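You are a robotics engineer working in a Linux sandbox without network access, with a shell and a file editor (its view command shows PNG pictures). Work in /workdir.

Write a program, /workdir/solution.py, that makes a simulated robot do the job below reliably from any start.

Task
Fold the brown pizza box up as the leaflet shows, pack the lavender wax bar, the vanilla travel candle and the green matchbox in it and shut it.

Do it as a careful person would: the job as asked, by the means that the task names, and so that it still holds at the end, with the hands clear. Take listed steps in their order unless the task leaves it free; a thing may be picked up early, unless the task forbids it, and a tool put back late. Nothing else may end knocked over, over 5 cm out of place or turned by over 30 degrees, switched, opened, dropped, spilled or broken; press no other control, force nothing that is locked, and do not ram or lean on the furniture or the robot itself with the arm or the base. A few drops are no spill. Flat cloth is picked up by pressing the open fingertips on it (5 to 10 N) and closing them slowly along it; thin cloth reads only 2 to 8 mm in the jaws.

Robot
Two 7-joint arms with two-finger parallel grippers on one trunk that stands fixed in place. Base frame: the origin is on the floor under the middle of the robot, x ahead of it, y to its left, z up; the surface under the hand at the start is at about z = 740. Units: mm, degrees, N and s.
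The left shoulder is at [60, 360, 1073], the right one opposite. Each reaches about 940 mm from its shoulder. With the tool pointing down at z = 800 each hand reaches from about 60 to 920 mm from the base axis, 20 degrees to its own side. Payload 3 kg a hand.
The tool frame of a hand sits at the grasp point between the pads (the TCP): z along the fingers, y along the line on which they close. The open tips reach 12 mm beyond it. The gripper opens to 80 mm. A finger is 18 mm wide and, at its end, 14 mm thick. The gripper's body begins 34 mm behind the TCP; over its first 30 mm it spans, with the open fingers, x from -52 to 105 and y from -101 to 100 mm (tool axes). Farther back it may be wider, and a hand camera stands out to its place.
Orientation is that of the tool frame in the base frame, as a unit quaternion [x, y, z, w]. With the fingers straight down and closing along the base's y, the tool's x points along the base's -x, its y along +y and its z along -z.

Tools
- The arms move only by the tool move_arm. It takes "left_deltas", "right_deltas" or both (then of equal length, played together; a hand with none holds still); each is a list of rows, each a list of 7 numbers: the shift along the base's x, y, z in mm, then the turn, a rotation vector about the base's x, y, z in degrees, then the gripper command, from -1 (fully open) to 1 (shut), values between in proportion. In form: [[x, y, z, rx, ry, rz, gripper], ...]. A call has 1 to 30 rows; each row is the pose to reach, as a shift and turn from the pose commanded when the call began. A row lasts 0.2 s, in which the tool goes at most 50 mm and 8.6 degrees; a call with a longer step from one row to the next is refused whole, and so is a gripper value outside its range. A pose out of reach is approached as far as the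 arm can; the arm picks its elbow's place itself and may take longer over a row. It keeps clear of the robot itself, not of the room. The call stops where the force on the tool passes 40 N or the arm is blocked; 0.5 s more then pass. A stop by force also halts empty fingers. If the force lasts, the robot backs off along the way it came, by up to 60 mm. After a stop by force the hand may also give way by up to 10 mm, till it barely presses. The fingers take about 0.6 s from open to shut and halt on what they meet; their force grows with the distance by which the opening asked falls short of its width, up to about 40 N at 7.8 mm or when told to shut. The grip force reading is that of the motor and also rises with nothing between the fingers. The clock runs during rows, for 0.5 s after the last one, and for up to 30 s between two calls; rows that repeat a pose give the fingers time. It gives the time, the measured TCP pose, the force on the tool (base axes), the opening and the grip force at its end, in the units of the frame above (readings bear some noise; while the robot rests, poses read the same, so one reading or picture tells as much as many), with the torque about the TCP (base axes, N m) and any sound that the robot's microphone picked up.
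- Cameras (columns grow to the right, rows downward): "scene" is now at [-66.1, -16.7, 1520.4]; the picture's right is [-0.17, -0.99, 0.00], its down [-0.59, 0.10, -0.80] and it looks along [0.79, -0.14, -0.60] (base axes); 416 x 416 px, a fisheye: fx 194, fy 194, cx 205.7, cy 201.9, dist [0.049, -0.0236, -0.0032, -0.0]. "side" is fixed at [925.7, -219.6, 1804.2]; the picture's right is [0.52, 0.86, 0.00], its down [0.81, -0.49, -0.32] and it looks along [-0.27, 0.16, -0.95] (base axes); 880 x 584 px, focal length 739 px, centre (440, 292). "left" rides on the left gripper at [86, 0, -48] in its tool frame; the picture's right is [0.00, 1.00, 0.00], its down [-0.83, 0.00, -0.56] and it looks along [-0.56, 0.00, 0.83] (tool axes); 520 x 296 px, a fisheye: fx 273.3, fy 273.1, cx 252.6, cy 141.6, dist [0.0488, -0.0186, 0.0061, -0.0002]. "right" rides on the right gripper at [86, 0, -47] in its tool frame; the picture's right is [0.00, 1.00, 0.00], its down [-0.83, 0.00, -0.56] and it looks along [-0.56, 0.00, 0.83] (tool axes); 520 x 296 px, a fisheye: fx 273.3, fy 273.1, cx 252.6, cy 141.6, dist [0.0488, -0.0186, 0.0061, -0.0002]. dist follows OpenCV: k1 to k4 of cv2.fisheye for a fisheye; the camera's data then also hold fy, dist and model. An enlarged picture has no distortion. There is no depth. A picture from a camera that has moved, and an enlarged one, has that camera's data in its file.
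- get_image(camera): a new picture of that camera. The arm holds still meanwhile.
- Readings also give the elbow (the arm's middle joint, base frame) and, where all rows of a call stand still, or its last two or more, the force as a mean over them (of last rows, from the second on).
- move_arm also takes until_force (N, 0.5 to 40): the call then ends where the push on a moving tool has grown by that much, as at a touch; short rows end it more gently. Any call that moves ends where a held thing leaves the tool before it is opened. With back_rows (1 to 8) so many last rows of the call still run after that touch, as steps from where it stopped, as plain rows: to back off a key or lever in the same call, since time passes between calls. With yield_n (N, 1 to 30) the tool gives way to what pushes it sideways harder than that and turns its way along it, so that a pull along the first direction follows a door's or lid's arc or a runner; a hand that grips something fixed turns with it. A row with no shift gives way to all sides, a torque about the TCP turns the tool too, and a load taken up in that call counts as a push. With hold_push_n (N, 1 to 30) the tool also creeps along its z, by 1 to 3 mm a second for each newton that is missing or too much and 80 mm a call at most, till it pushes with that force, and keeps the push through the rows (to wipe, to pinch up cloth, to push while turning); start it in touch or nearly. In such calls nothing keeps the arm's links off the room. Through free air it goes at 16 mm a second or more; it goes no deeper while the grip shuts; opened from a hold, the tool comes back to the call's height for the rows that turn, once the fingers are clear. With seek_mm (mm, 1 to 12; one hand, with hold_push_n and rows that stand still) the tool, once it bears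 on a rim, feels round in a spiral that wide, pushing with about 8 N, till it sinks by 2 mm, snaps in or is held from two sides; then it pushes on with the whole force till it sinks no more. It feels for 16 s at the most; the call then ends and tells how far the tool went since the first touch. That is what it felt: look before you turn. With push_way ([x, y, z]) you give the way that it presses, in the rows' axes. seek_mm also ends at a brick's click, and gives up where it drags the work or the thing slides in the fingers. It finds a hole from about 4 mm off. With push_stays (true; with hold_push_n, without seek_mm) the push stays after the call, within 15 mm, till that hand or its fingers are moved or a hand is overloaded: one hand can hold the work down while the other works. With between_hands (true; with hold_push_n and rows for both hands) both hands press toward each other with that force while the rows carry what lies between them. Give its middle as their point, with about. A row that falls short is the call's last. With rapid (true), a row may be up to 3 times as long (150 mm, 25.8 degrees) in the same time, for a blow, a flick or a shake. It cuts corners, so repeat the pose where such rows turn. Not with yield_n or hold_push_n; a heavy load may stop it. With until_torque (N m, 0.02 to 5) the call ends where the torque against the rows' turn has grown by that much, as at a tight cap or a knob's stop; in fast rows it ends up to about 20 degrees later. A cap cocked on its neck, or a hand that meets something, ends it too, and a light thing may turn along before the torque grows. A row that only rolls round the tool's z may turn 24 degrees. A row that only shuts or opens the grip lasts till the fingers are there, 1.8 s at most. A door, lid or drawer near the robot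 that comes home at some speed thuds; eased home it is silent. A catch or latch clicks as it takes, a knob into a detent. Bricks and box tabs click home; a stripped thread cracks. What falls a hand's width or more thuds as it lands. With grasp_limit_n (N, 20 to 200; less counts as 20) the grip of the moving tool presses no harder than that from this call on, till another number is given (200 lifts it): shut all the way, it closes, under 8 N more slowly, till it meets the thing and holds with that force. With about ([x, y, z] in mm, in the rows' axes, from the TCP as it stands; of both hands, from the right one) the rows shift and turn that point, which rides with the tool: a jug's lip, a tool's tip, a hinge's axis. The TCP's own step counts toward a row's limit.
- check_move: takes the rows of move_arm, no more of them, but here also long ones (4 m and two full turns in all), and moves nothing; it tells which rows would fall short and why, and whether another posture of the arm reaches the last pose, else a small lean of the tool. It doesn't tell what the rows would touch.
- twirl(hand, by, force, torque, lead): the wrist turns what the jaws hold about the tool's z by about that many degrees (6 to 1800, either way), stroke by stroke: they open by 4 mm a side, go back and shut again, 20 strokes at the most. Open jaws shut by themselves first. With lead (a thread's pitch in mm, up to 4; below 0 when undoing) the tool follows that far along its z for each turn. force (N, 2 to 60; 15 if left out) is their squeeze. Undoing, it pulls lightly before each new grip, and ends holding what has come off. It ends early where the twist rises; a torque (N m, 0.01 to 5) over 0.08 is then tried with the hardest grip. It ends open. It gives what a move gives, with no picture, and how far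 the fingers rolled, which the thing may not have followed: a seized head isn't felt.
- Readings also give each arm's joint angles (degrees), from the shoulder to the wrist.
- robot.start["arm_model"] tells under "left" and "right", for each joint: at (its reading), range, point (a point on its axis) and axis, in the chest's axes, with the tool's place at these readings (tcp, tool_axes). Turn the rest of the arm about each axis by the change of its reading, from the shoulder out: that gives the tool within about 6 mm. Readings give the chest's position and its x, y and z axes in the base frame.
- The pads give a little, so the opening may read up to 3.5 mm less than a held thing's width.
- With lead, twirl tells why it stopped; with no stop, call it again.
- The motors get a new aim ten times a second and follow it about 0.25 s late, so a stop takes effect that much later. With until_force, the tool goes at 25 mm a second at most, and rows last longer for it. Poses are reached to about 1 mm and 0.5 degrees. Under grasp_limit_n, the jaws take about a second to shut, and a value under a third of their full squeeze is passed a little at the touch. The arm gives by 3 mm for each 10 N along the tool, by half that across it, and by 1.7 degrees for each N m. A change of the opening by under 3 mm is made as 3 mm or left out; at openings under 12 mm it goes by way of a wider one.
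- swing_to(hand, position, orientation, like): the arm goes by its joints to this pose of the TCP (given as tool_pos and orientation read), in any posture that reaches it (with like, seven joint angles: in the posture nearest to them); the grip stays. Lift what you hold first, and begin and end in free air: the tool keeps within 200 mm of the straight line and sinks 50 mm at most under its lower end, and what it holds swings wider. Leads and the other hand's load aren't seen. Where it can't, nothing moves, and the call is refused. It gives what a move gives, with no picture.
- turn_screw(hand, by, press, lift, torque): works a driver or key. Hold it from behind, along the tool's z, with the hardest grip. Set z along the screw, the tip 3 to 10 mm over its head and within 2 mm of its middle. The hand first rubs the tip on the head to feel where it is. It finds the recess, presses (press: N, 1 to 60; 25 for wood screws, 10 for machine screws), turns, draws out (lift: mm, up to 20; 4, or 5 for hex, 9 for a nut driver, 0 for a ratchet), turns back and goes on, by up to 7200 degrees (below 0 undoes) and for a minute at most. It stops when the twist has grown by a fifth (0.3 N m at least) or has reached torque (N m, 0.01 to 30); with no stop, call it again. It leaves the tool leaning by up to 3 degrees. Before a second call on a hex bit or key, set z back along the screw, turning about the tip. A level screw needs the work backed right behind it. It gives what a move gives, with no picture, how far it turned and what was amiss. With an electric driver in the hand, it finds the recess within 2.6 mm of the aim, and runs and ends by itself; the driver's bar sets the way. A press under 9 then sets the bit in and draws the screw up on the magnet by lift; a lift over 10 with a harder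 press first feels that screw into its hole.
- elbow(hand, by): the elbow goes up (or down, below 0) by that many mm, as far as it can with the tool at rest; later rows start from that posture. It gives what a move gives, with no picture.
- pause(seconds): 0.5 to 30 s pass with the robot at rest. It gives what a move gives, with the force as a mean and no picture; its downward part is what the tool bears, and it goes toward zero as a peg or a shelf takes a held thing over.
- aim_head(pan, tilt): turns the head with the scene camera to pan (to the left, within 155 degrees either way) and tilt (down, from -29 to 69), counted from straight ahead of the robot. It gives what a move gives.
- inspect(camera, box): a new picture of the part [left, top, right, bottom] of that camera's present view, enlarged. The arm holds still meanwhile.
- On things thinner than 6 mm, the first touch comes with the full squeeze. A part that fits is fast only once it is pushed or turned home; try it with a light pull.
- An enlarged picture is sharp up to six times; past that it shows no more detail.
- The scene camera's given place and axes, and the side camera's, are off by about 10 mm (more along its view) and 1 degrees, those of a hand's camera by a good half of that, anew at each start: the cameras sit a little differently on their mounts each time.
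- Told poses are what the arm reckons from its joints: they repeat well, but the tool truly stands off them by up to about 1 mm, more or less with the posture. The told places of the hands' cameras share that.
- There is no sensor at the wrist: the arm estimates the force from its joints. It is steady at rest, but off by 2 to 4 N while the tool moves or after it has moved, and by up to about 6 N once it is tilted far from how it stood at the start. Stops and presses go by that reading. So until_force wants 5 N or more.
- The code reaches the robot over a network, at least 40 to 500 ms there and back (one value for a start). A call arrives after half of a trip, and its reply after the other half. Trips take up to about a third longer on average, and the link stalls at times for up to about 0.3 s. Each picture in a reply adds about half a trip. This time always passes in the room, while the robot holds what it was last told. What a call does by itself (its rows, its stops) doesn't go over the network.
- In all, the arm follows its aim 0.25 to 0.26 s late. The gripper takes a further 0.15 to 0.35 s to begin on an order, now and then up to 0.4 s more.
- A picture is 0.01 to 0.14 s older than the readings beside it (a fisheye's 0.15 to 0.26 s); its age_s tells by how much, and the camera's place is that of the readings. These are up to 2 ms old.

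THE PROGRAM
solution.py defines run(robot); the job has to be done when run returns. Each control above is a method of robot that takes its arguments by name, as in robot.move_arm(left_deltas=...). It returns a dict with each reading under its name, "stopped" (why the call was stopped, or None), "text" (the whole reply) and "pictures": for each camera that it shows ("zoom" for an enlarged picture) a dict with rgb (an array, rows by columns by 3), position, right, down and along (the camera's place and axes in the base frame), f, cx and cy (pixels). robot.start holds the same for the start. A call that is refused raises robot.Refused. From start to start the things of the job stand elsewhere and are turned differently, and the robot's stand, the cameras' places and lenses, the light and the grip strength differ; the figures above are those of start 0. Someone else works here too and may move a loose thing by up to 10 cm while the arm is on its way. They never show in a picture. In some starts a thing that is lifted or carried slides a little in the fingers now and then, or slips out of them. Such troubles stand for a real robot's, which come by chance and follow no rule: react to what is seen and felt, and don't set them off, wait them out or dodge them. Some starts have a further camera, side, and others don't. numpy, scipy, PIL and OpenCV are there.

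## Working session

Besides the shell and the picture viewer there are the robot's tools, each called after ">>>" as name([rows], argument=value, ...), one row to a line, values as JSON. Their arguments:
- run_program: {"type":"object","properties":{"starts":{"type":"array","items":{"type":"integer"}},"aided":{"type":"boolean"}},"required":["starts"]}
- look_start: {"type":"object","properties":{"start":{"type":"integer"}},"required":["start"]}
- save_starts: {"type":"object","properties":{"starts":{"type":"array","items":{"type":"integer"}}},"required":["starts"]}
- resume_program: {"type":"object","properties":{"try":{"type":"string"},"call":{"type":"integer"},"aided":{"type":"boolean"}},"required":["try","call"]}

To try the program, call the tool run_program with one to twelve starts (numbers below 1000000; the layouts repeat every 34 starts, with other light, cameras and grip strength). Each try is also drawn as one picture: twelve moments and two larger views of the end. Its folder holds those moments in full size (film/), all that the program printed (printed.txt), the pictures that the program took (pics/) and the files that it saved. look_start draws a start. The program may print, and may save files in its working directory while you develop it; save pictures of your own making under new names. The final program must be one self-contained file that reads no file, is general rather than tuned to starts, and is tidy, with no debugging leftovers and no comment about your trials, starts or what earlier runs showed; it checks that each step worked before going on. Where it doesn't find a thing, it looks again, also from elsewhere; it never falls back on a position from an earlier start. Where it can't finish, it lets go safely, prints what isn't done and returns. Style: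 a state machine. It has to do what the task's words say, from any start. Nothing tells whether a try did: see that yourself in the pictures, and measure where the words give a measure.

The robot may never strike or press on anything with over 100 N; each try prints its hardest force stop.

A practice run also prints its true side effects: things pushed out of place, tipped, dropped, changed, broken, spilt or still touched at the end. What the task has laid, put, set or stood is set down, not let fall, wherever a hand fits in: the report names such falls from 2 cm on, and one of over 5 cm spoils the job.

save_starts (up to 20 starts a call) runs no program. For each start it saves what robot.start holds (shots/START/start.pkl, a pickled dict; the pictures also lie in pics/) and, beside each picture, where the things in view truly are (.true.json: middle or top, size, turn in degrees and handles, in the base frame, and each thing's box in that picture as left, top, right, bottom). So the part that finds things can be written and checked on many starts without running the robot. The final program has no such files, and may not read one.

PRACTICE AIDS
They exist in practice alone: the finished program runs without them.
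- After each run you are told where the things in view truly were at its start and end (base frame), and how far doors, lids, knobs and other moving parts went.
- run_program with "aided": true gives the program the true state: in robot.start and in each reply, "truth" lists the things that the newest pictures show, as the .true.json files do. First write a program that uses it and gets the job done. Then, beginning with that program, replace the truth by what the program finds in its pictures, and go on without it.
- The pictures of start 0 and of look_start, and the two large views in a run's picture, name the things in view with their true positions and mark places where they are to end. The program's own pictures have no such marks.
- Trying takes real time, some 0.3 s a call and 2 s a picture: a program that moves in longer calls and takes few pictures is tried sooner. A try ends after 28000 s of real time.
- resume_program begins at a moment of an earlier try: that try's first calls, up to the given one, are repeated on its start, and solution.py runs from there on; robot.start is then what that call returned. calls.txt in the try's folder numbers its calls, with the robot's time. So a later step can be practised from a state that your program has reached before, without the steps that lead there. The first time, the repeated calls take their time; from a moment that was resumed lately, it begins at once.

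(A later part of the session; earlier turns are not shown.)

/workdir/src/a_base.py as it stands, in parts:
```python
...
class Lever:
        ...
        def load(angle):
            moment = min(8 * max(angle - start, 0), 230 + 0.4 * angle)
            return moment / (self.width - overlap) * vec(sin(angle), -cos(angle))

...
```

```bash
cd /workdir && cat src/shim_log.py src/shim_stub.py; cat tools_cam.py; nproc; free -g
```

```text
# ======================================================================== development only
import pickle, sys, time, traceback
LOG = []; TRUTH = {}; TRACE = open('trace.txt', 'w')
TNAME = {'left side': 'near side', 'right side': 'far side', 'left back ear': 'near back ear', 'right back ear': 'far back ear',
         'left front ear': 'near front ear', 'right front ear': 'far front ear', 'left lid wing': 'near wing', 'right lid wing': 'far wing', 'lid flap': 'flap'}
ORDER = ['near side', 'far side', 'near back ear', 'far back ear', 'near front ear', 'far front ear', 'front wall', 'wall top', 'inner wall', 'near wing', 'far wing', 'flap', 'back wall', 'lid']
CUR = {'state': None, 'n': 0}
def trace(*a): print(*a, file=TRACE, flush=True)
def note_truth(r):
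    tr = r.get('truth')
    if tr is None: return
    for t in (tr['things'] if isinstance(tr, dict) else tr):
        n = t['name'].replace('brown pizza box', '').strip() or 'box'
        TRUTH[TNAME.get(n, n)] = dict(t, n=CUR['n'])
class Spy:
    def __init__(s, robot): s.__dict__['robot'] = robot; note_truth(robot.start)
    def __getattr__(s, name):
        f = getattr(s.robot, name)
        if name in ('start', 'Refused'): return f
        def g(**kw):
            r = f(**kw); CUR['n'] += 1; note_truth(r)
            fr = [(x.name, x.lineno) for x in traceback.extract_stack()[:-1] if x.filename.endswith('solution.py')]
            e = {k: v for k, v in r.items() if k not in ('pictures', 'arm_model', 'truth', 'text')}
            e.update(n=CUR['n'], call=name, state=CUR['state'], stack=fr, T={k: dict(v) for k, v in TRUTH.items()}, kw={k: v for k, v in kw.items() if 'deltas' not in k})
            if r.get('stopped') or (name == 'move_arm' and 'out of reach' in r['text']):
                e['text'] = r['text']; trace('  STOP', CUR['n'], [x for x in fr if x[0] not in ('call', 'play', 'go', 'move', 'run', 'step', 'run0')][-3:], (r.get('stopped') or ' '.join(l for l in r['text'].split('\n') if 'reach' in l))[:150].replace('\n', ' '))
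            if r.get('heard'): trace('  heard', CUR['n'], r['heard'])
            LOG.append(e); return r
        return g
def true_box():
    t = TRUTH['box']
    return Box(t['centre'][0], t['centre'][1], t['yaw'], {k: TRUTH[k]['now'] if k in TRUTH else 0.0 for k in PANELS if k != 'floor'})
def line(b): return f'{b.x:.1f} {b.y:.1f} {b.yaw:.1f} | ' + ' '.join(f'{b[k]:.0f}' for k in ORDER)
step0 = Job.step
def step(self, state):
    CUR['state'] = state.name
    if STOP_AT and state.name == STOP_AT: return State.DONE
    n = CUR['n']; new = step0(self, state)
    if CUR['n'] > n and self.box:
        trace(CUR['n'], state.name, 'seen', line(self.box))
        if 'box' in TRUTH and not CUR.get('stub'): trace(CUR['n'], ' ' * len(state.name), 'true', line(true_box()))
    return new
Job.step = step
STOP_AT = None; START_AT = None
run0 = run
def run(robot):
    t = time.time()
    try:
        if START_AT:
            job, state = Job(Spy(robot)), State[START_AT]; resume(job)
            while state is not State.DONE: state = job.step(state)
        else: run0(Spy(robot))
    finally:
        trace('calls', CUR['n'], 'seconds', round(time.time() - t))
        pickle.dump(LOG, open('log.pkl', 'wb'))

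CUR['stub'] = True
LOOKS = []
def project(p, P):
    d = np.asarray(P, float) - np.asarray(p['position'])
    x = d @ np.asarray(p['right']); y = d @ np.asarray(p['down']); z = d @ np.asarray(p['along'])
    if p.get('model') == 'fisheye':
        r = np.hypot(x, y); th = np.arctan2(r, z); k = p['dist']
        s = th * (1 + k[0] * th**2 + k[1] * th**4 + k[2] * th**6 + k[3] * th**8) / np.maximum(r, 1e-9)
        return np.stack([p['f'] * s * x + p['cx'], p['fy'] * s * y + p['cy']], -1)
    return np.stack([p['f'] * x / z + p['cx'], p['f'] * y / z + p['cy']], -1)
class Sight:
    def __init__(s, robot, arms): s.robot = robot; s.arms = arms; s.calibrated = False; s.table_edge = None; s.edges = []; s.expected = {}; s.scene = None
    def expect(s, a): s.expected.update(a)
    def expect_move(s, g): pass
    def shot(s, cam, box=None):
        r = s.robot.get_image(camera=cam) if box is None else s.robot.inspect(camera=cam, box=box)
        return list(r['pictures'].values())[0]
    def keep(s, kind, views):
        LOOKS.append(dict(kind=kind, n=CUR['n'], state=CUR['state'], views=views, T={k: dict(v) for k, v in TRUTH.items()}, expected=s.expected, reading={k: v for k, v in s.arms.reading.items() if k not in ('pictures', 'arm_model', 'truth', 'text')}))
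        pickle.dump(LOOKS[-1], open(f'look{len(LOOKS):02d}.pkl', 'wb'))
    def zoom(s, P):
        if s.scene is None: s.scene = s.shot('scene')
        q = project(s.scene, P); lo, hi = q.min(0), q.max(0); c = (lo + hi) / 2; h = (hi - lo).max() / 2
        return s.shot('scene', [int(c[0] - h), int(c[1] - h), int(c[0] + h) + 1, int(c[1] + h) + 1])
    def edge(s, p):
        x = np.arange(380, 640, 1.0); y = p['position'][1] * 0.6 + np.arange(-250, 250, 4.0)
        P = np.stack([*np.meshgrid(x, y, indexing='ij'), np.full((len(x), len(y)), TABLE)], -1)
        q = project(p, P).astype(np.float32); im = cv2.remap(p['rgb'], q[..., 0], q[..., 1], cv2.INTER_LINEAR).astype(float) + 8
        c = np.log(im[..., 0] / im[..., 2]); ok = (q[..., 0] > 0) & (q[..., 0] < 519) & (q[..., 1] > 0) & (q[..., 1] < 295)
        d = np.clip(c[:-4] - c[4:], 0, 0.25) * (ok[:-4] & ok[4:])
        return x[np.argmax(cv2.GaussianBlur(d.mean(1), (1, 5), 1))] + 2
    def find_blank(s):
        s.arms.call('aim_head', pan=8, tilt=48); s.scene = s.shot('scene')
        v = dict(scene=s.scene, zoom=s.zoom([(x, y, TABLE) for x in (400, 900) for y in (-400, 520)]), left=s.shot('left'), right=s.shot('right'))
        s.keep('survey', v); e = [s.edge(v[h]) for h in HANDS]; s.table_edge = np.mean(e); trace('edge', e)
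        return true_box()
    def follow(s, box):
        b = true_box()
        v = dict(zoom=s.zoom(b.to_base([(u, v, z) for u in (-150, 150) for v in (-210, 360) for z in (0, 60)])), left=s.shot('left'), right=s.shot('right'))
        s.keep('follow', v); s.expected = {}
        return true_box()
    def keep_hand_views(s): s.keep('calib', {h: s.shot(h) for h in HANDS})
    def calibrate(s, box): s.calibrated = True; return true_box()
    def find_good(s, good, box):
        if good is GOODS[0]: s.keep('goods', dict(zoom=s.zoom([(x, y, TABLE) for x in (450, 900) for y in (-600, 100)])))
        t = TRUTH[good.name]; return vec(*t['centre']), t['yaw']
    def close_look(s, good, place):
        s.keep('close ' + good.name, dict(right=s.shot('right'))); t = TRUTH[good.name]
        trace('  close', good.name, place, t['centre'], t['yaw']); return vec(*t['centre']), t['yaw']
def resume(job):
    job.sight.table_edge = RESUME['edge']; job.sight.calibrated = True; job.arms.clicks = RESUME.get('clicks', 0)
    job.sight.shot('left'); job.sight.shot('right'); job.box = true_box()
import numpy as np, cv2, json
def load(path):
    p=json.load(open(path[:-4]+'.json')); p['rgb']=cv2.imread(path)[:,:,::-1].copy(); return p
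def project(p,P):
    d=np.asarray(P,float)-np.asarray(p['position'])
    x=d@np.asarray(p['right']); y=d@np.asarray(p['down']); z=d@np.asarray(p['along'])
    if p.get('model')=='fisheye':
        r=np.hypot(x,y); th=np.arctan2(r,z); k=p['dist']
        td=th*(1+k[0]*th**2+k[1]*th**4+k[2]*th**6+k[3]*th**8)
        s=td/np.maximum(r,1e-9)
        return np.stack([p['f']*s*x+p['cx'],p['fy']*s*y+p['cy']],-1)
    return np.stack([p['f']*x/z+p['cx'],p['f']*y/z+p['cy']],-1)
def ortho(p,c,yaw,z,ur,vr,res):
    # rows: u descending, columns: v descending (as the robot sees)
    u=np.arange(ur[1],ur[0],-res); v=np.arange(vr[1],vr[0],-res)
    V,U=np.meshgrid(v,u); a=np.radians(yaw)
    P=np.stack([c[0]+U*np.cos(a)-V*np.sin(a),c[1]+U*np.sin(a)+V*np.cos(a),np.full(U.shape,z)],-1)
    q=project(p,P).astype(np.float32)
    return cv2.remap(p['rgb'],q[...,0],q[...,1],cv2.INTER_CUBIC)
2
               total        used        free      shared  buff/cache   available
Mem:               3           0           3           0           0           3
Swap:              0           0           0
```

```bash
cd /workdir; cat tools_mont.py; python3 - <<'E'
import pickle,glob
for f in sorted(glob.glob('runs/067_start1/look*.pkl')):
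    L=pickle.load(open(f,'rb')); print(f[-10:],L['kind'],L['state'],L['n'],{k:v['rgb'].shape for k,v in L['views'].items()},L['expected'])
L=pickle.load(open('runs/067_start1/look05.pkl','rb'))
for k,v in L['views'].items(): print(k,{a:b for a,b in v.items() if a!='rgb'})
for k,v in L['T'].items(): print(k,v)
print(L['reading'])
E
```

```text
import sys,cv2,numpy as np
def mont(files,cols,out,w=None,labels=None):
    ims=[cv2.imread(f) if isinstance(f,str) else f for f in files]
    if w: ims=[cv2.resize(i,(w,int(i.shape[0]*w/i.shape[1])),interpolation=cv2.INTER_AREA if w<i.shape[1] else cv2.INTER_CUBIC) for i in ims]
    H=max(i.shape[0] for i in ims); W=max(i.shape[1] for i in ims)
    rows=(len(ims)+cols-1)//cols
    M=np.zeros((rows*H,cols*W,3),np.uint8)
    for k,i in enumerate(ims):
        r,c=divmod(k,cols); M[r*H:r*H+i.shape[0],c*W:c*W+i.shape[1]]=i
        lab=labels[k] if labels else (files[k].split('/')[-1] if isinstance(files[k],str) else str(k))
        cv2.putText(M,lab,(c*W+3,r*H+14),0,0.5,(0,255,255),1)
    cv2.imwrite(out,M)
if __name__=='__main__':
    mont(sys.argv[4:],int(sys.argv[2]),sys.argv[1],int(sys.argv[3]) or None)
look01.pkl survey SURVEY 6 {'scene': (416, 416, 3), 'zoom': (416, 416, 3), 'left': (296, 520, 3), 'right': (296, 520, 3)} {}
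look02.pkl follow SURVEY 10 {'zoom': (416, 416, 3), 'left': (296, 520, 3), 'right': (296, 520, 3)} {}
look03.pkl follow PLACE 21 {'zoom': (416, 416, 3), 'left': (296, 520, 3), 'right': (296, 520, 3)} {}
look04.pkl follow PLACE 31 {'zoom': (416, 416, 3), 'left': (296, 520, 3), 'right': (296, 520, 3)} {}
look05.pkl calib CALIBRATE 34 {'left': (296, 520, 3), 'right': (296, 520, 3)} {}
look06.pkl calib CALIBRATE 38 {'left': (296, 520, 3), 'right': (296, 520, 3)} {}
look07.pkl follow RAISE_SIDES 68 {'zoom': (416, 416, 3), 'left': (296, 520, 3), 'right': (296, 520, 3)} {'near side': 26}
look08.pkl follow RAISE_SIDES 107 {'zoom': (416, 416, 3), 'left': (296, 520, 3), 'right': (296, 520, 3)} {'far side': 26}
look09.pkl follow BEND_SIDES 136 {'zoom': (416, 416, 3), 'left': (296, 520, 3), 'right': (296, 520, 3)} {'far side': 82.6}
look10.pkl follow BEND_SIDES 165 {'zoom': (416, 416, 3), 'left': (296, 520, 3), 'right': (296, 520, 3)} {'near side': 76.7}
look11.pkl follow EARS 182 {'zoom': (416, 416, 3), 'left': (296, 520, 3), 'right': (296, 520, 3)} {'near back ear': 87}
look12.pkl follow EARS 199 {'zoom': (416, 416, 3), 'left': (296, 520, 3), 'right': (296, 520, 3)} {'far back ear': 87}
look13.pkl follow EARS 216 {'zoom': (416, 416, 3), 'left': (296, 520, 3), 'right': (296, 520, 3)} {'near front ear': 87}
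look14.pkl follow EARS 233 {'zoom': (416, 416, 3), 'left': (296, 520, 3), 'right': (296, 520, 3)} {'far front ear': 87}
look15.pkl follow RAISE_FRONT 259 {'zoom': (416, 416, 3), 'left': (296, 520, 3), 'right': (296, 520, 3)} {'front wall': 10, 'wall top': 2, 'inner wall': 1}
look16.pkl follow LOCK_FRONT 306 {'zoom': (416, 416, 3), 'left': (296, 520, 3), 'right': (296, 520, 3)} {'front wall': 89, 'wall top': 87, 'inner wall': 92, 'near side': 89, 'far side': 89, 'near front ear': 90, 'far front ear': 90}
look17.pkl follow SHIFT 318 {'zoom': (416, 416, 3), 'left': (296, 520, 3), 'right': (296, 520, 3)} {}
look18.pkl follow WINGS 346 {'zoom': (416, 416, 3), 'left': (296, 520, 3), 'right': (296, 520, 3)} {'near wing': 27}
look19.pkl follow WINGS 376 {'zoom': (416, 416, 3), 'left': (296, 520, 3), 'right': (296, 520, 3)} {'near wing': 96}
look20.pkl follow WINGS 415 {'zoom': (416, 416, 3), 'left': (296, 520, 3), 'right': (296, 520, 3)} {'far wing': 27}
look21.pkl follow WINGS 445 {'zoom': (416, 416, 3), 'left': (296, 520, 3), 'right': (296, 520, 3)} {'far wing': 96}
look22.pkl follow FLAP 485 {'zoom': (416, 416, 3), 'left': (296, 520, 3), 'right': (296, 520, 3)} {'flap': 28}
look23.pkl follow FLAP 512 {'zoom': (416, 416, 3), 'left': (296, 520, 3), 'right': (296, 520, 3)} {'flap': 64}
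look24.pkl follow BACK_WALL 524 {'zoom': (416, 416, 3), 'left': (296, 520, 3), 'right': (296, 520, 3)} {}
look25.pkl follow BACK_WALL 544 {'zoom': (416, 416, 3), 'left': (296, 520, 3), 'right': (296, 520, 3)} {'back wall': 38, 'lid': 0, 'flap': 62}
look26.pkl follow BACK_WALL 556 {'zoom': (416, 416, 3), 'left': (296, 520, 3), 'right': (296, 520, 3)} {}
look27.pkl follow BACK_WALL 576 {'zoom': (416, 416, 3), 'left': (296, 520, 3), 'right': (296, 520, 3)} {'back wall': 38, 'lid': 0, 'flap': 62}
look28.pkl follow BACK_WALL 596 {'zoom': (416, 416, 3), 'left': (296, 520, 3), 'right': (296, 520, 3)} {'back wall': 38, 'lid': 0, 'flap': 62}
left {'position': array([ 464.6,  385.3, 1067.7]), 'right': array([-0.0024,  1.    , -0.0017]), 'down': array([0.8288, 0.003 , 0.5595]), 'along': array([ 5.595e-01, -1.000e-04, -8.288e-01]), 'f': 273.3, 'cx': 252.6, 'cy': 141.6, 'fy': 273.1, 'dist': array([ 0.0488, -0.0186,  0.0061, -0.0002]), 'model': 'fisheye', 'age_s': 0.206}
right {'position': array([ 464.6,  -55.1, 1067.1]), 'right': array([-0.0036,  1.    ,  0.0021]), 'down': array([0.8255, 0.0017, 0.5644]), 'along': array([ 0.5644,  0.0037, -0.8255]), 'f': 273.3, 'cx': 252.6, 'cy': 141.6, 'fy': 273.1, 'dist': array([ 0.0488, -0.0186,  0.0061, -0.0002]), 'model': 'fisheye', 'age_s': 0.183}
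box {'name': 'brown pizza box', 'centre': [640.0, 135.0, 742.0], 'size': [163.0, 173.0, 3.0], 'yaw': -1.0, 'tilt': 0, 'foot_top_z': [740.0, 743.0], 'n': 34}
lavender wax bar {'name': 'lavender wax bar', 'centre': [745.0, -297.0, 749.0], 'size': [100.0, 44.0, 18.0], 'yaw': -176.0, 'tilt': 0, 'foot_top_z': [740.0, 758.0], 'n': 34}
inside {'name': 'brown pizza box inside', 'top': [640.0, 137.0, 743.0], 'size': [136.0, 136.0], 'yaw': -1.0, 'n': 34}
vanilla travel candle {'name': 'vanilla travel candle', 'centre': [749.0, -413.0, 751.0], 'size': [54.0, 54.0, 21.0], 'yaw': -53.0, 'tilt': 0, 'foot_top_z': [740.0, 761.0], 'n': 34}
green matchbox {'name': 'green matchbox', 'centre': [620.0, -385.0, 748.0], 'size': [56.0, 37.0, 17.0], 'yaw': -12.0, 'tilt': 0, 'foot_top_z': [740.0, 757.0], 'n': 34}
near back ear {'name': 'brown pizza box left back ear', 'centre': [537.0, 248.0, 742.0], 'handles': [[547.0, 268.0, 742.0]], 'moves': 'turns', 'axis': [1.0, -0.02, 0.0], 'pivot': [536.0, 221.0, 742.0], 'now': 0.0, 'shut_open': [90.0, 0.0], 'n': 34}
near side {'name': 'brown pizza box left side', 'centre': [535.0, 137.0, 742.0], 'moves': 'turns', 'axis': [0.02, 1.0, 0.0], 'pivot': [559.0, 137.0, 742.0], 'now': 0.1, 'shut_open': [90.0, 0.0], 'n': 34}
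near wing {'name': 'brown pizza box left lid wing', 'centre': [549.0, 357.0, 742.0], 'handles': [[536.0, 368.0, 742.0]], 'moves': 'turns', 'axis': [0.02, 1.0, 0.0], 'pivot': [568.0, 353.0, 741.0], 'now': 0.1, 'shut_open': [90.0, 0.0], 'n': 34}
back wall {'name': 'brown pizza box back wall', 'centre': [643.0, 246.0, 741.0], 'moves': 'turns', 'axis': [1.0, -0.02, 0.0], 'pivot': [642.0, 222.0, 742.0], 'now': -0.0, 'shut_open': [90.0, 0.0], 'n': 34}
lid {'name': 'brown pizza box lid', 'centre': [645.0, 351.0, 741.0], 'moves': 'turns', 'axis': [1.0, -0.02, 0.0], 'pivot': [643.0, 270.0, 741.0], 'now': 0.0, 'shut_open': [90.0, 0.0], 'n': 34}
near front ear {'name': 'brown pizza box left front ear', 'centre': [532.0, 25.0, 742.0], 'handles': [[541.0, 2.0, 742.0]], 'moves': 'turns', 'axis': [-1.0, 0.02, 0.0], 'pivot': [532.0, 54.0, 742.0], 'now': 0.1, 'shut_open': [90.0, 0.0], 'n': 34}
inner wall {'name': 'brown pizza box inner wall', 'centre': [637.0, -30.0, 742.0], 'handles': [[636.0, -45.0, 742.0]], 'moves': 'turns', 'axis': [-1.0, 0.02, 0.0], 'pivot': [637.0, -6.0, 742.0], 'now': 0.0, 'shut_open': [90.0, 0.0], 'n': 34}
wall top {'name': 'brown pizza box wall top', 'centre': [637.0, -3.0, 742.0], 'moves': 'turns', 'axis': [-1.0, 0.02, 0.0], 'pivot': [637.0, 1.0, 741.0], 'now': 0.2, 'shut_open': [90.0, 0.0], 'n': 34}
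flap {'name': 'brown pizza box lid flap', 'centre': [647.0, 452.0, 742.0], 'handles': [[647.0, 465.0, 742.0]], 'moves': 'turns', 'axis': [1.0, -0.02, 0.0], 'pivot': [647.0, 433.0, 741.0], 'now': 0.1, 'shut_open': [90.0, 0.0], 'n': 34}
front wall {'name': 'brown pizza box front wall', 'centre': [638.0, 24.0, 742.0], 'moves': 'turns', 'axis': [-1.0, 0.02, 0.0], 'pivot': [638.0, 49.0, 742.0], 'now': -0.0, 'shut_open': [90.0, 0.0], 'n': 34}
far back ear {'name': 'brown pizza box right back ear', 'centre': [748.0, 243.0, 742.0], 'handles': [[744.0, 264.0, 742.0]], 'moves': 'turns', 'axis': [1.0, -0.02, 0.0], 'pivot': [748.0, 216.0, 742.0], 'now': 0.0, 'shut_open': [90.0, 0.0], 'n': 31}
far front ear {'name': 'brown pizza box right front ear', 'centre': [743.0, 20.0, 742.0], 'handles': [[738.0, -2.0, 742.0]], 'moves': 'turns', 'axis': [-1.0, 0.02, 0.0], 'pivot': [745.0, 50.0, 742.0], 'now': 0.0, 'shut_open': [90.0, 0.0], 'n': 31}
far side {'name': 'brown pizza box right side', 'centre': [757.0, 127.0, 742.0], 'moves': 'turns', 'axis': [-0.06, -1.0, 0.0], 'pivot': [732.0, 128.0, 742.0], 'now': 0.0, 'shut_open': [90.0, 0.0], 'n': 21}
far wing {'name': 'brown pizza box right lid wing', 'centre': [741.0, 352.0, 742.0], 'handles': [[754.0, 363.0, 742.0]], 'moves': 'turns', 'axis': [-0.02, -1.0, 0.0], 'pivot': [722.0, 350.0, 741.0], 'now': 0.1, 'shut_open': [90.0, 0.0], 'n': 34}
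box leaflet {'name': 'box leaflet', 'centre': [984.0, 261.0, 873.0], 'size': [420.0, 193.0, 265.0], 'yaw': -78.0, 'tilt': 0, 'foot_top_z': [740.0, 1005.0], 'n': 21}
{'stopped': None, 'time_s': 46.8, 'left_tool_pos': [550.3, 385.6, 1020.2], 'left_orientation': [-0.002, 1.0, -0.002, -0.002], 'left_contact_force': [0.8, 1.3, -0.7], 'left_mean force': [0.74, 1.16, -0.62], 'left_wrist_torque': [-0.12, 0.04, 0.19], 'left_opening': 80.0, 'left_grasp_force': 0.0, 'left_joint angles': [-13.9, -6.1, 10.7, 133.5, 1.6, 52.8, -4.1], 'left_elbow': [109.0, 356.1, 1396.0], 'right_tool_pos': [549.9, -54.4, 1019.9], 'right_orientation': [-0.002, 1.0, 0.0, 0.001], 'right_contact_force': [0.3, -0.2, -1.5], 'right_mean force': [0.58, -0.03, -1.57], 'right_wrist_torque': [0.03, 0.06, 0.13], 'right_opening': 80.0, 'right_grasp_force': 0.0, 'right_joint angles': [25.7, 7.9, 6.5, 116.4, -1.1, 55.6, 32.5], 'right_elbow': [167.9, -298.1, 1375.1], "left joints allow a turn about the tool's z of": [200.0, -120.0], "right joints allow a turn about the tool's z of": [80.0, -240.0], 'chest position': [0.2, -0.1, 1073.0], 'chest axes': [[1.0, 0.0, 0.0], [0.0, 1.0, 0.0], [0.0, 0.0, 1.0]], 'head pan, tilt': [8.0, 48.1]}
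```

```bash
cd /workdir && cat > tools_looks.py <<'E'
import sys,pickle,cv2,numpy as np
def strip(L):
    ims=[]
    for k in ('zoom','left','right'):
        if k in L['views']:
            im=L['views'][k]['rgb'][:,:,::-1]
            if k!='zoom': im=cv2.resize(im,(int(520*416/296),416),interpolation=cv2.INTER_CUBIC)
            ims.append(im)
    s=np.hstack(ims); o=np.zeros((416,416+2*730,3),np.uint8); o[:,:s.shape[1]]=s[:,:o.shape[1]]; return o
if __name__=='__main__':
    cv2.imwrite('v/a.png',np.vstack([strip(pickle.load(open(f'runs/{a.split(":")[0]}/look{int(a.split(":")[1]):02d}.pkl','rb'))) for a in sys.argv[1:]]))
E
python3 tools_looks.py 067_start1:1 067_start1:8 067_start1:14 067_start1:23
```

```text
(no output)
```

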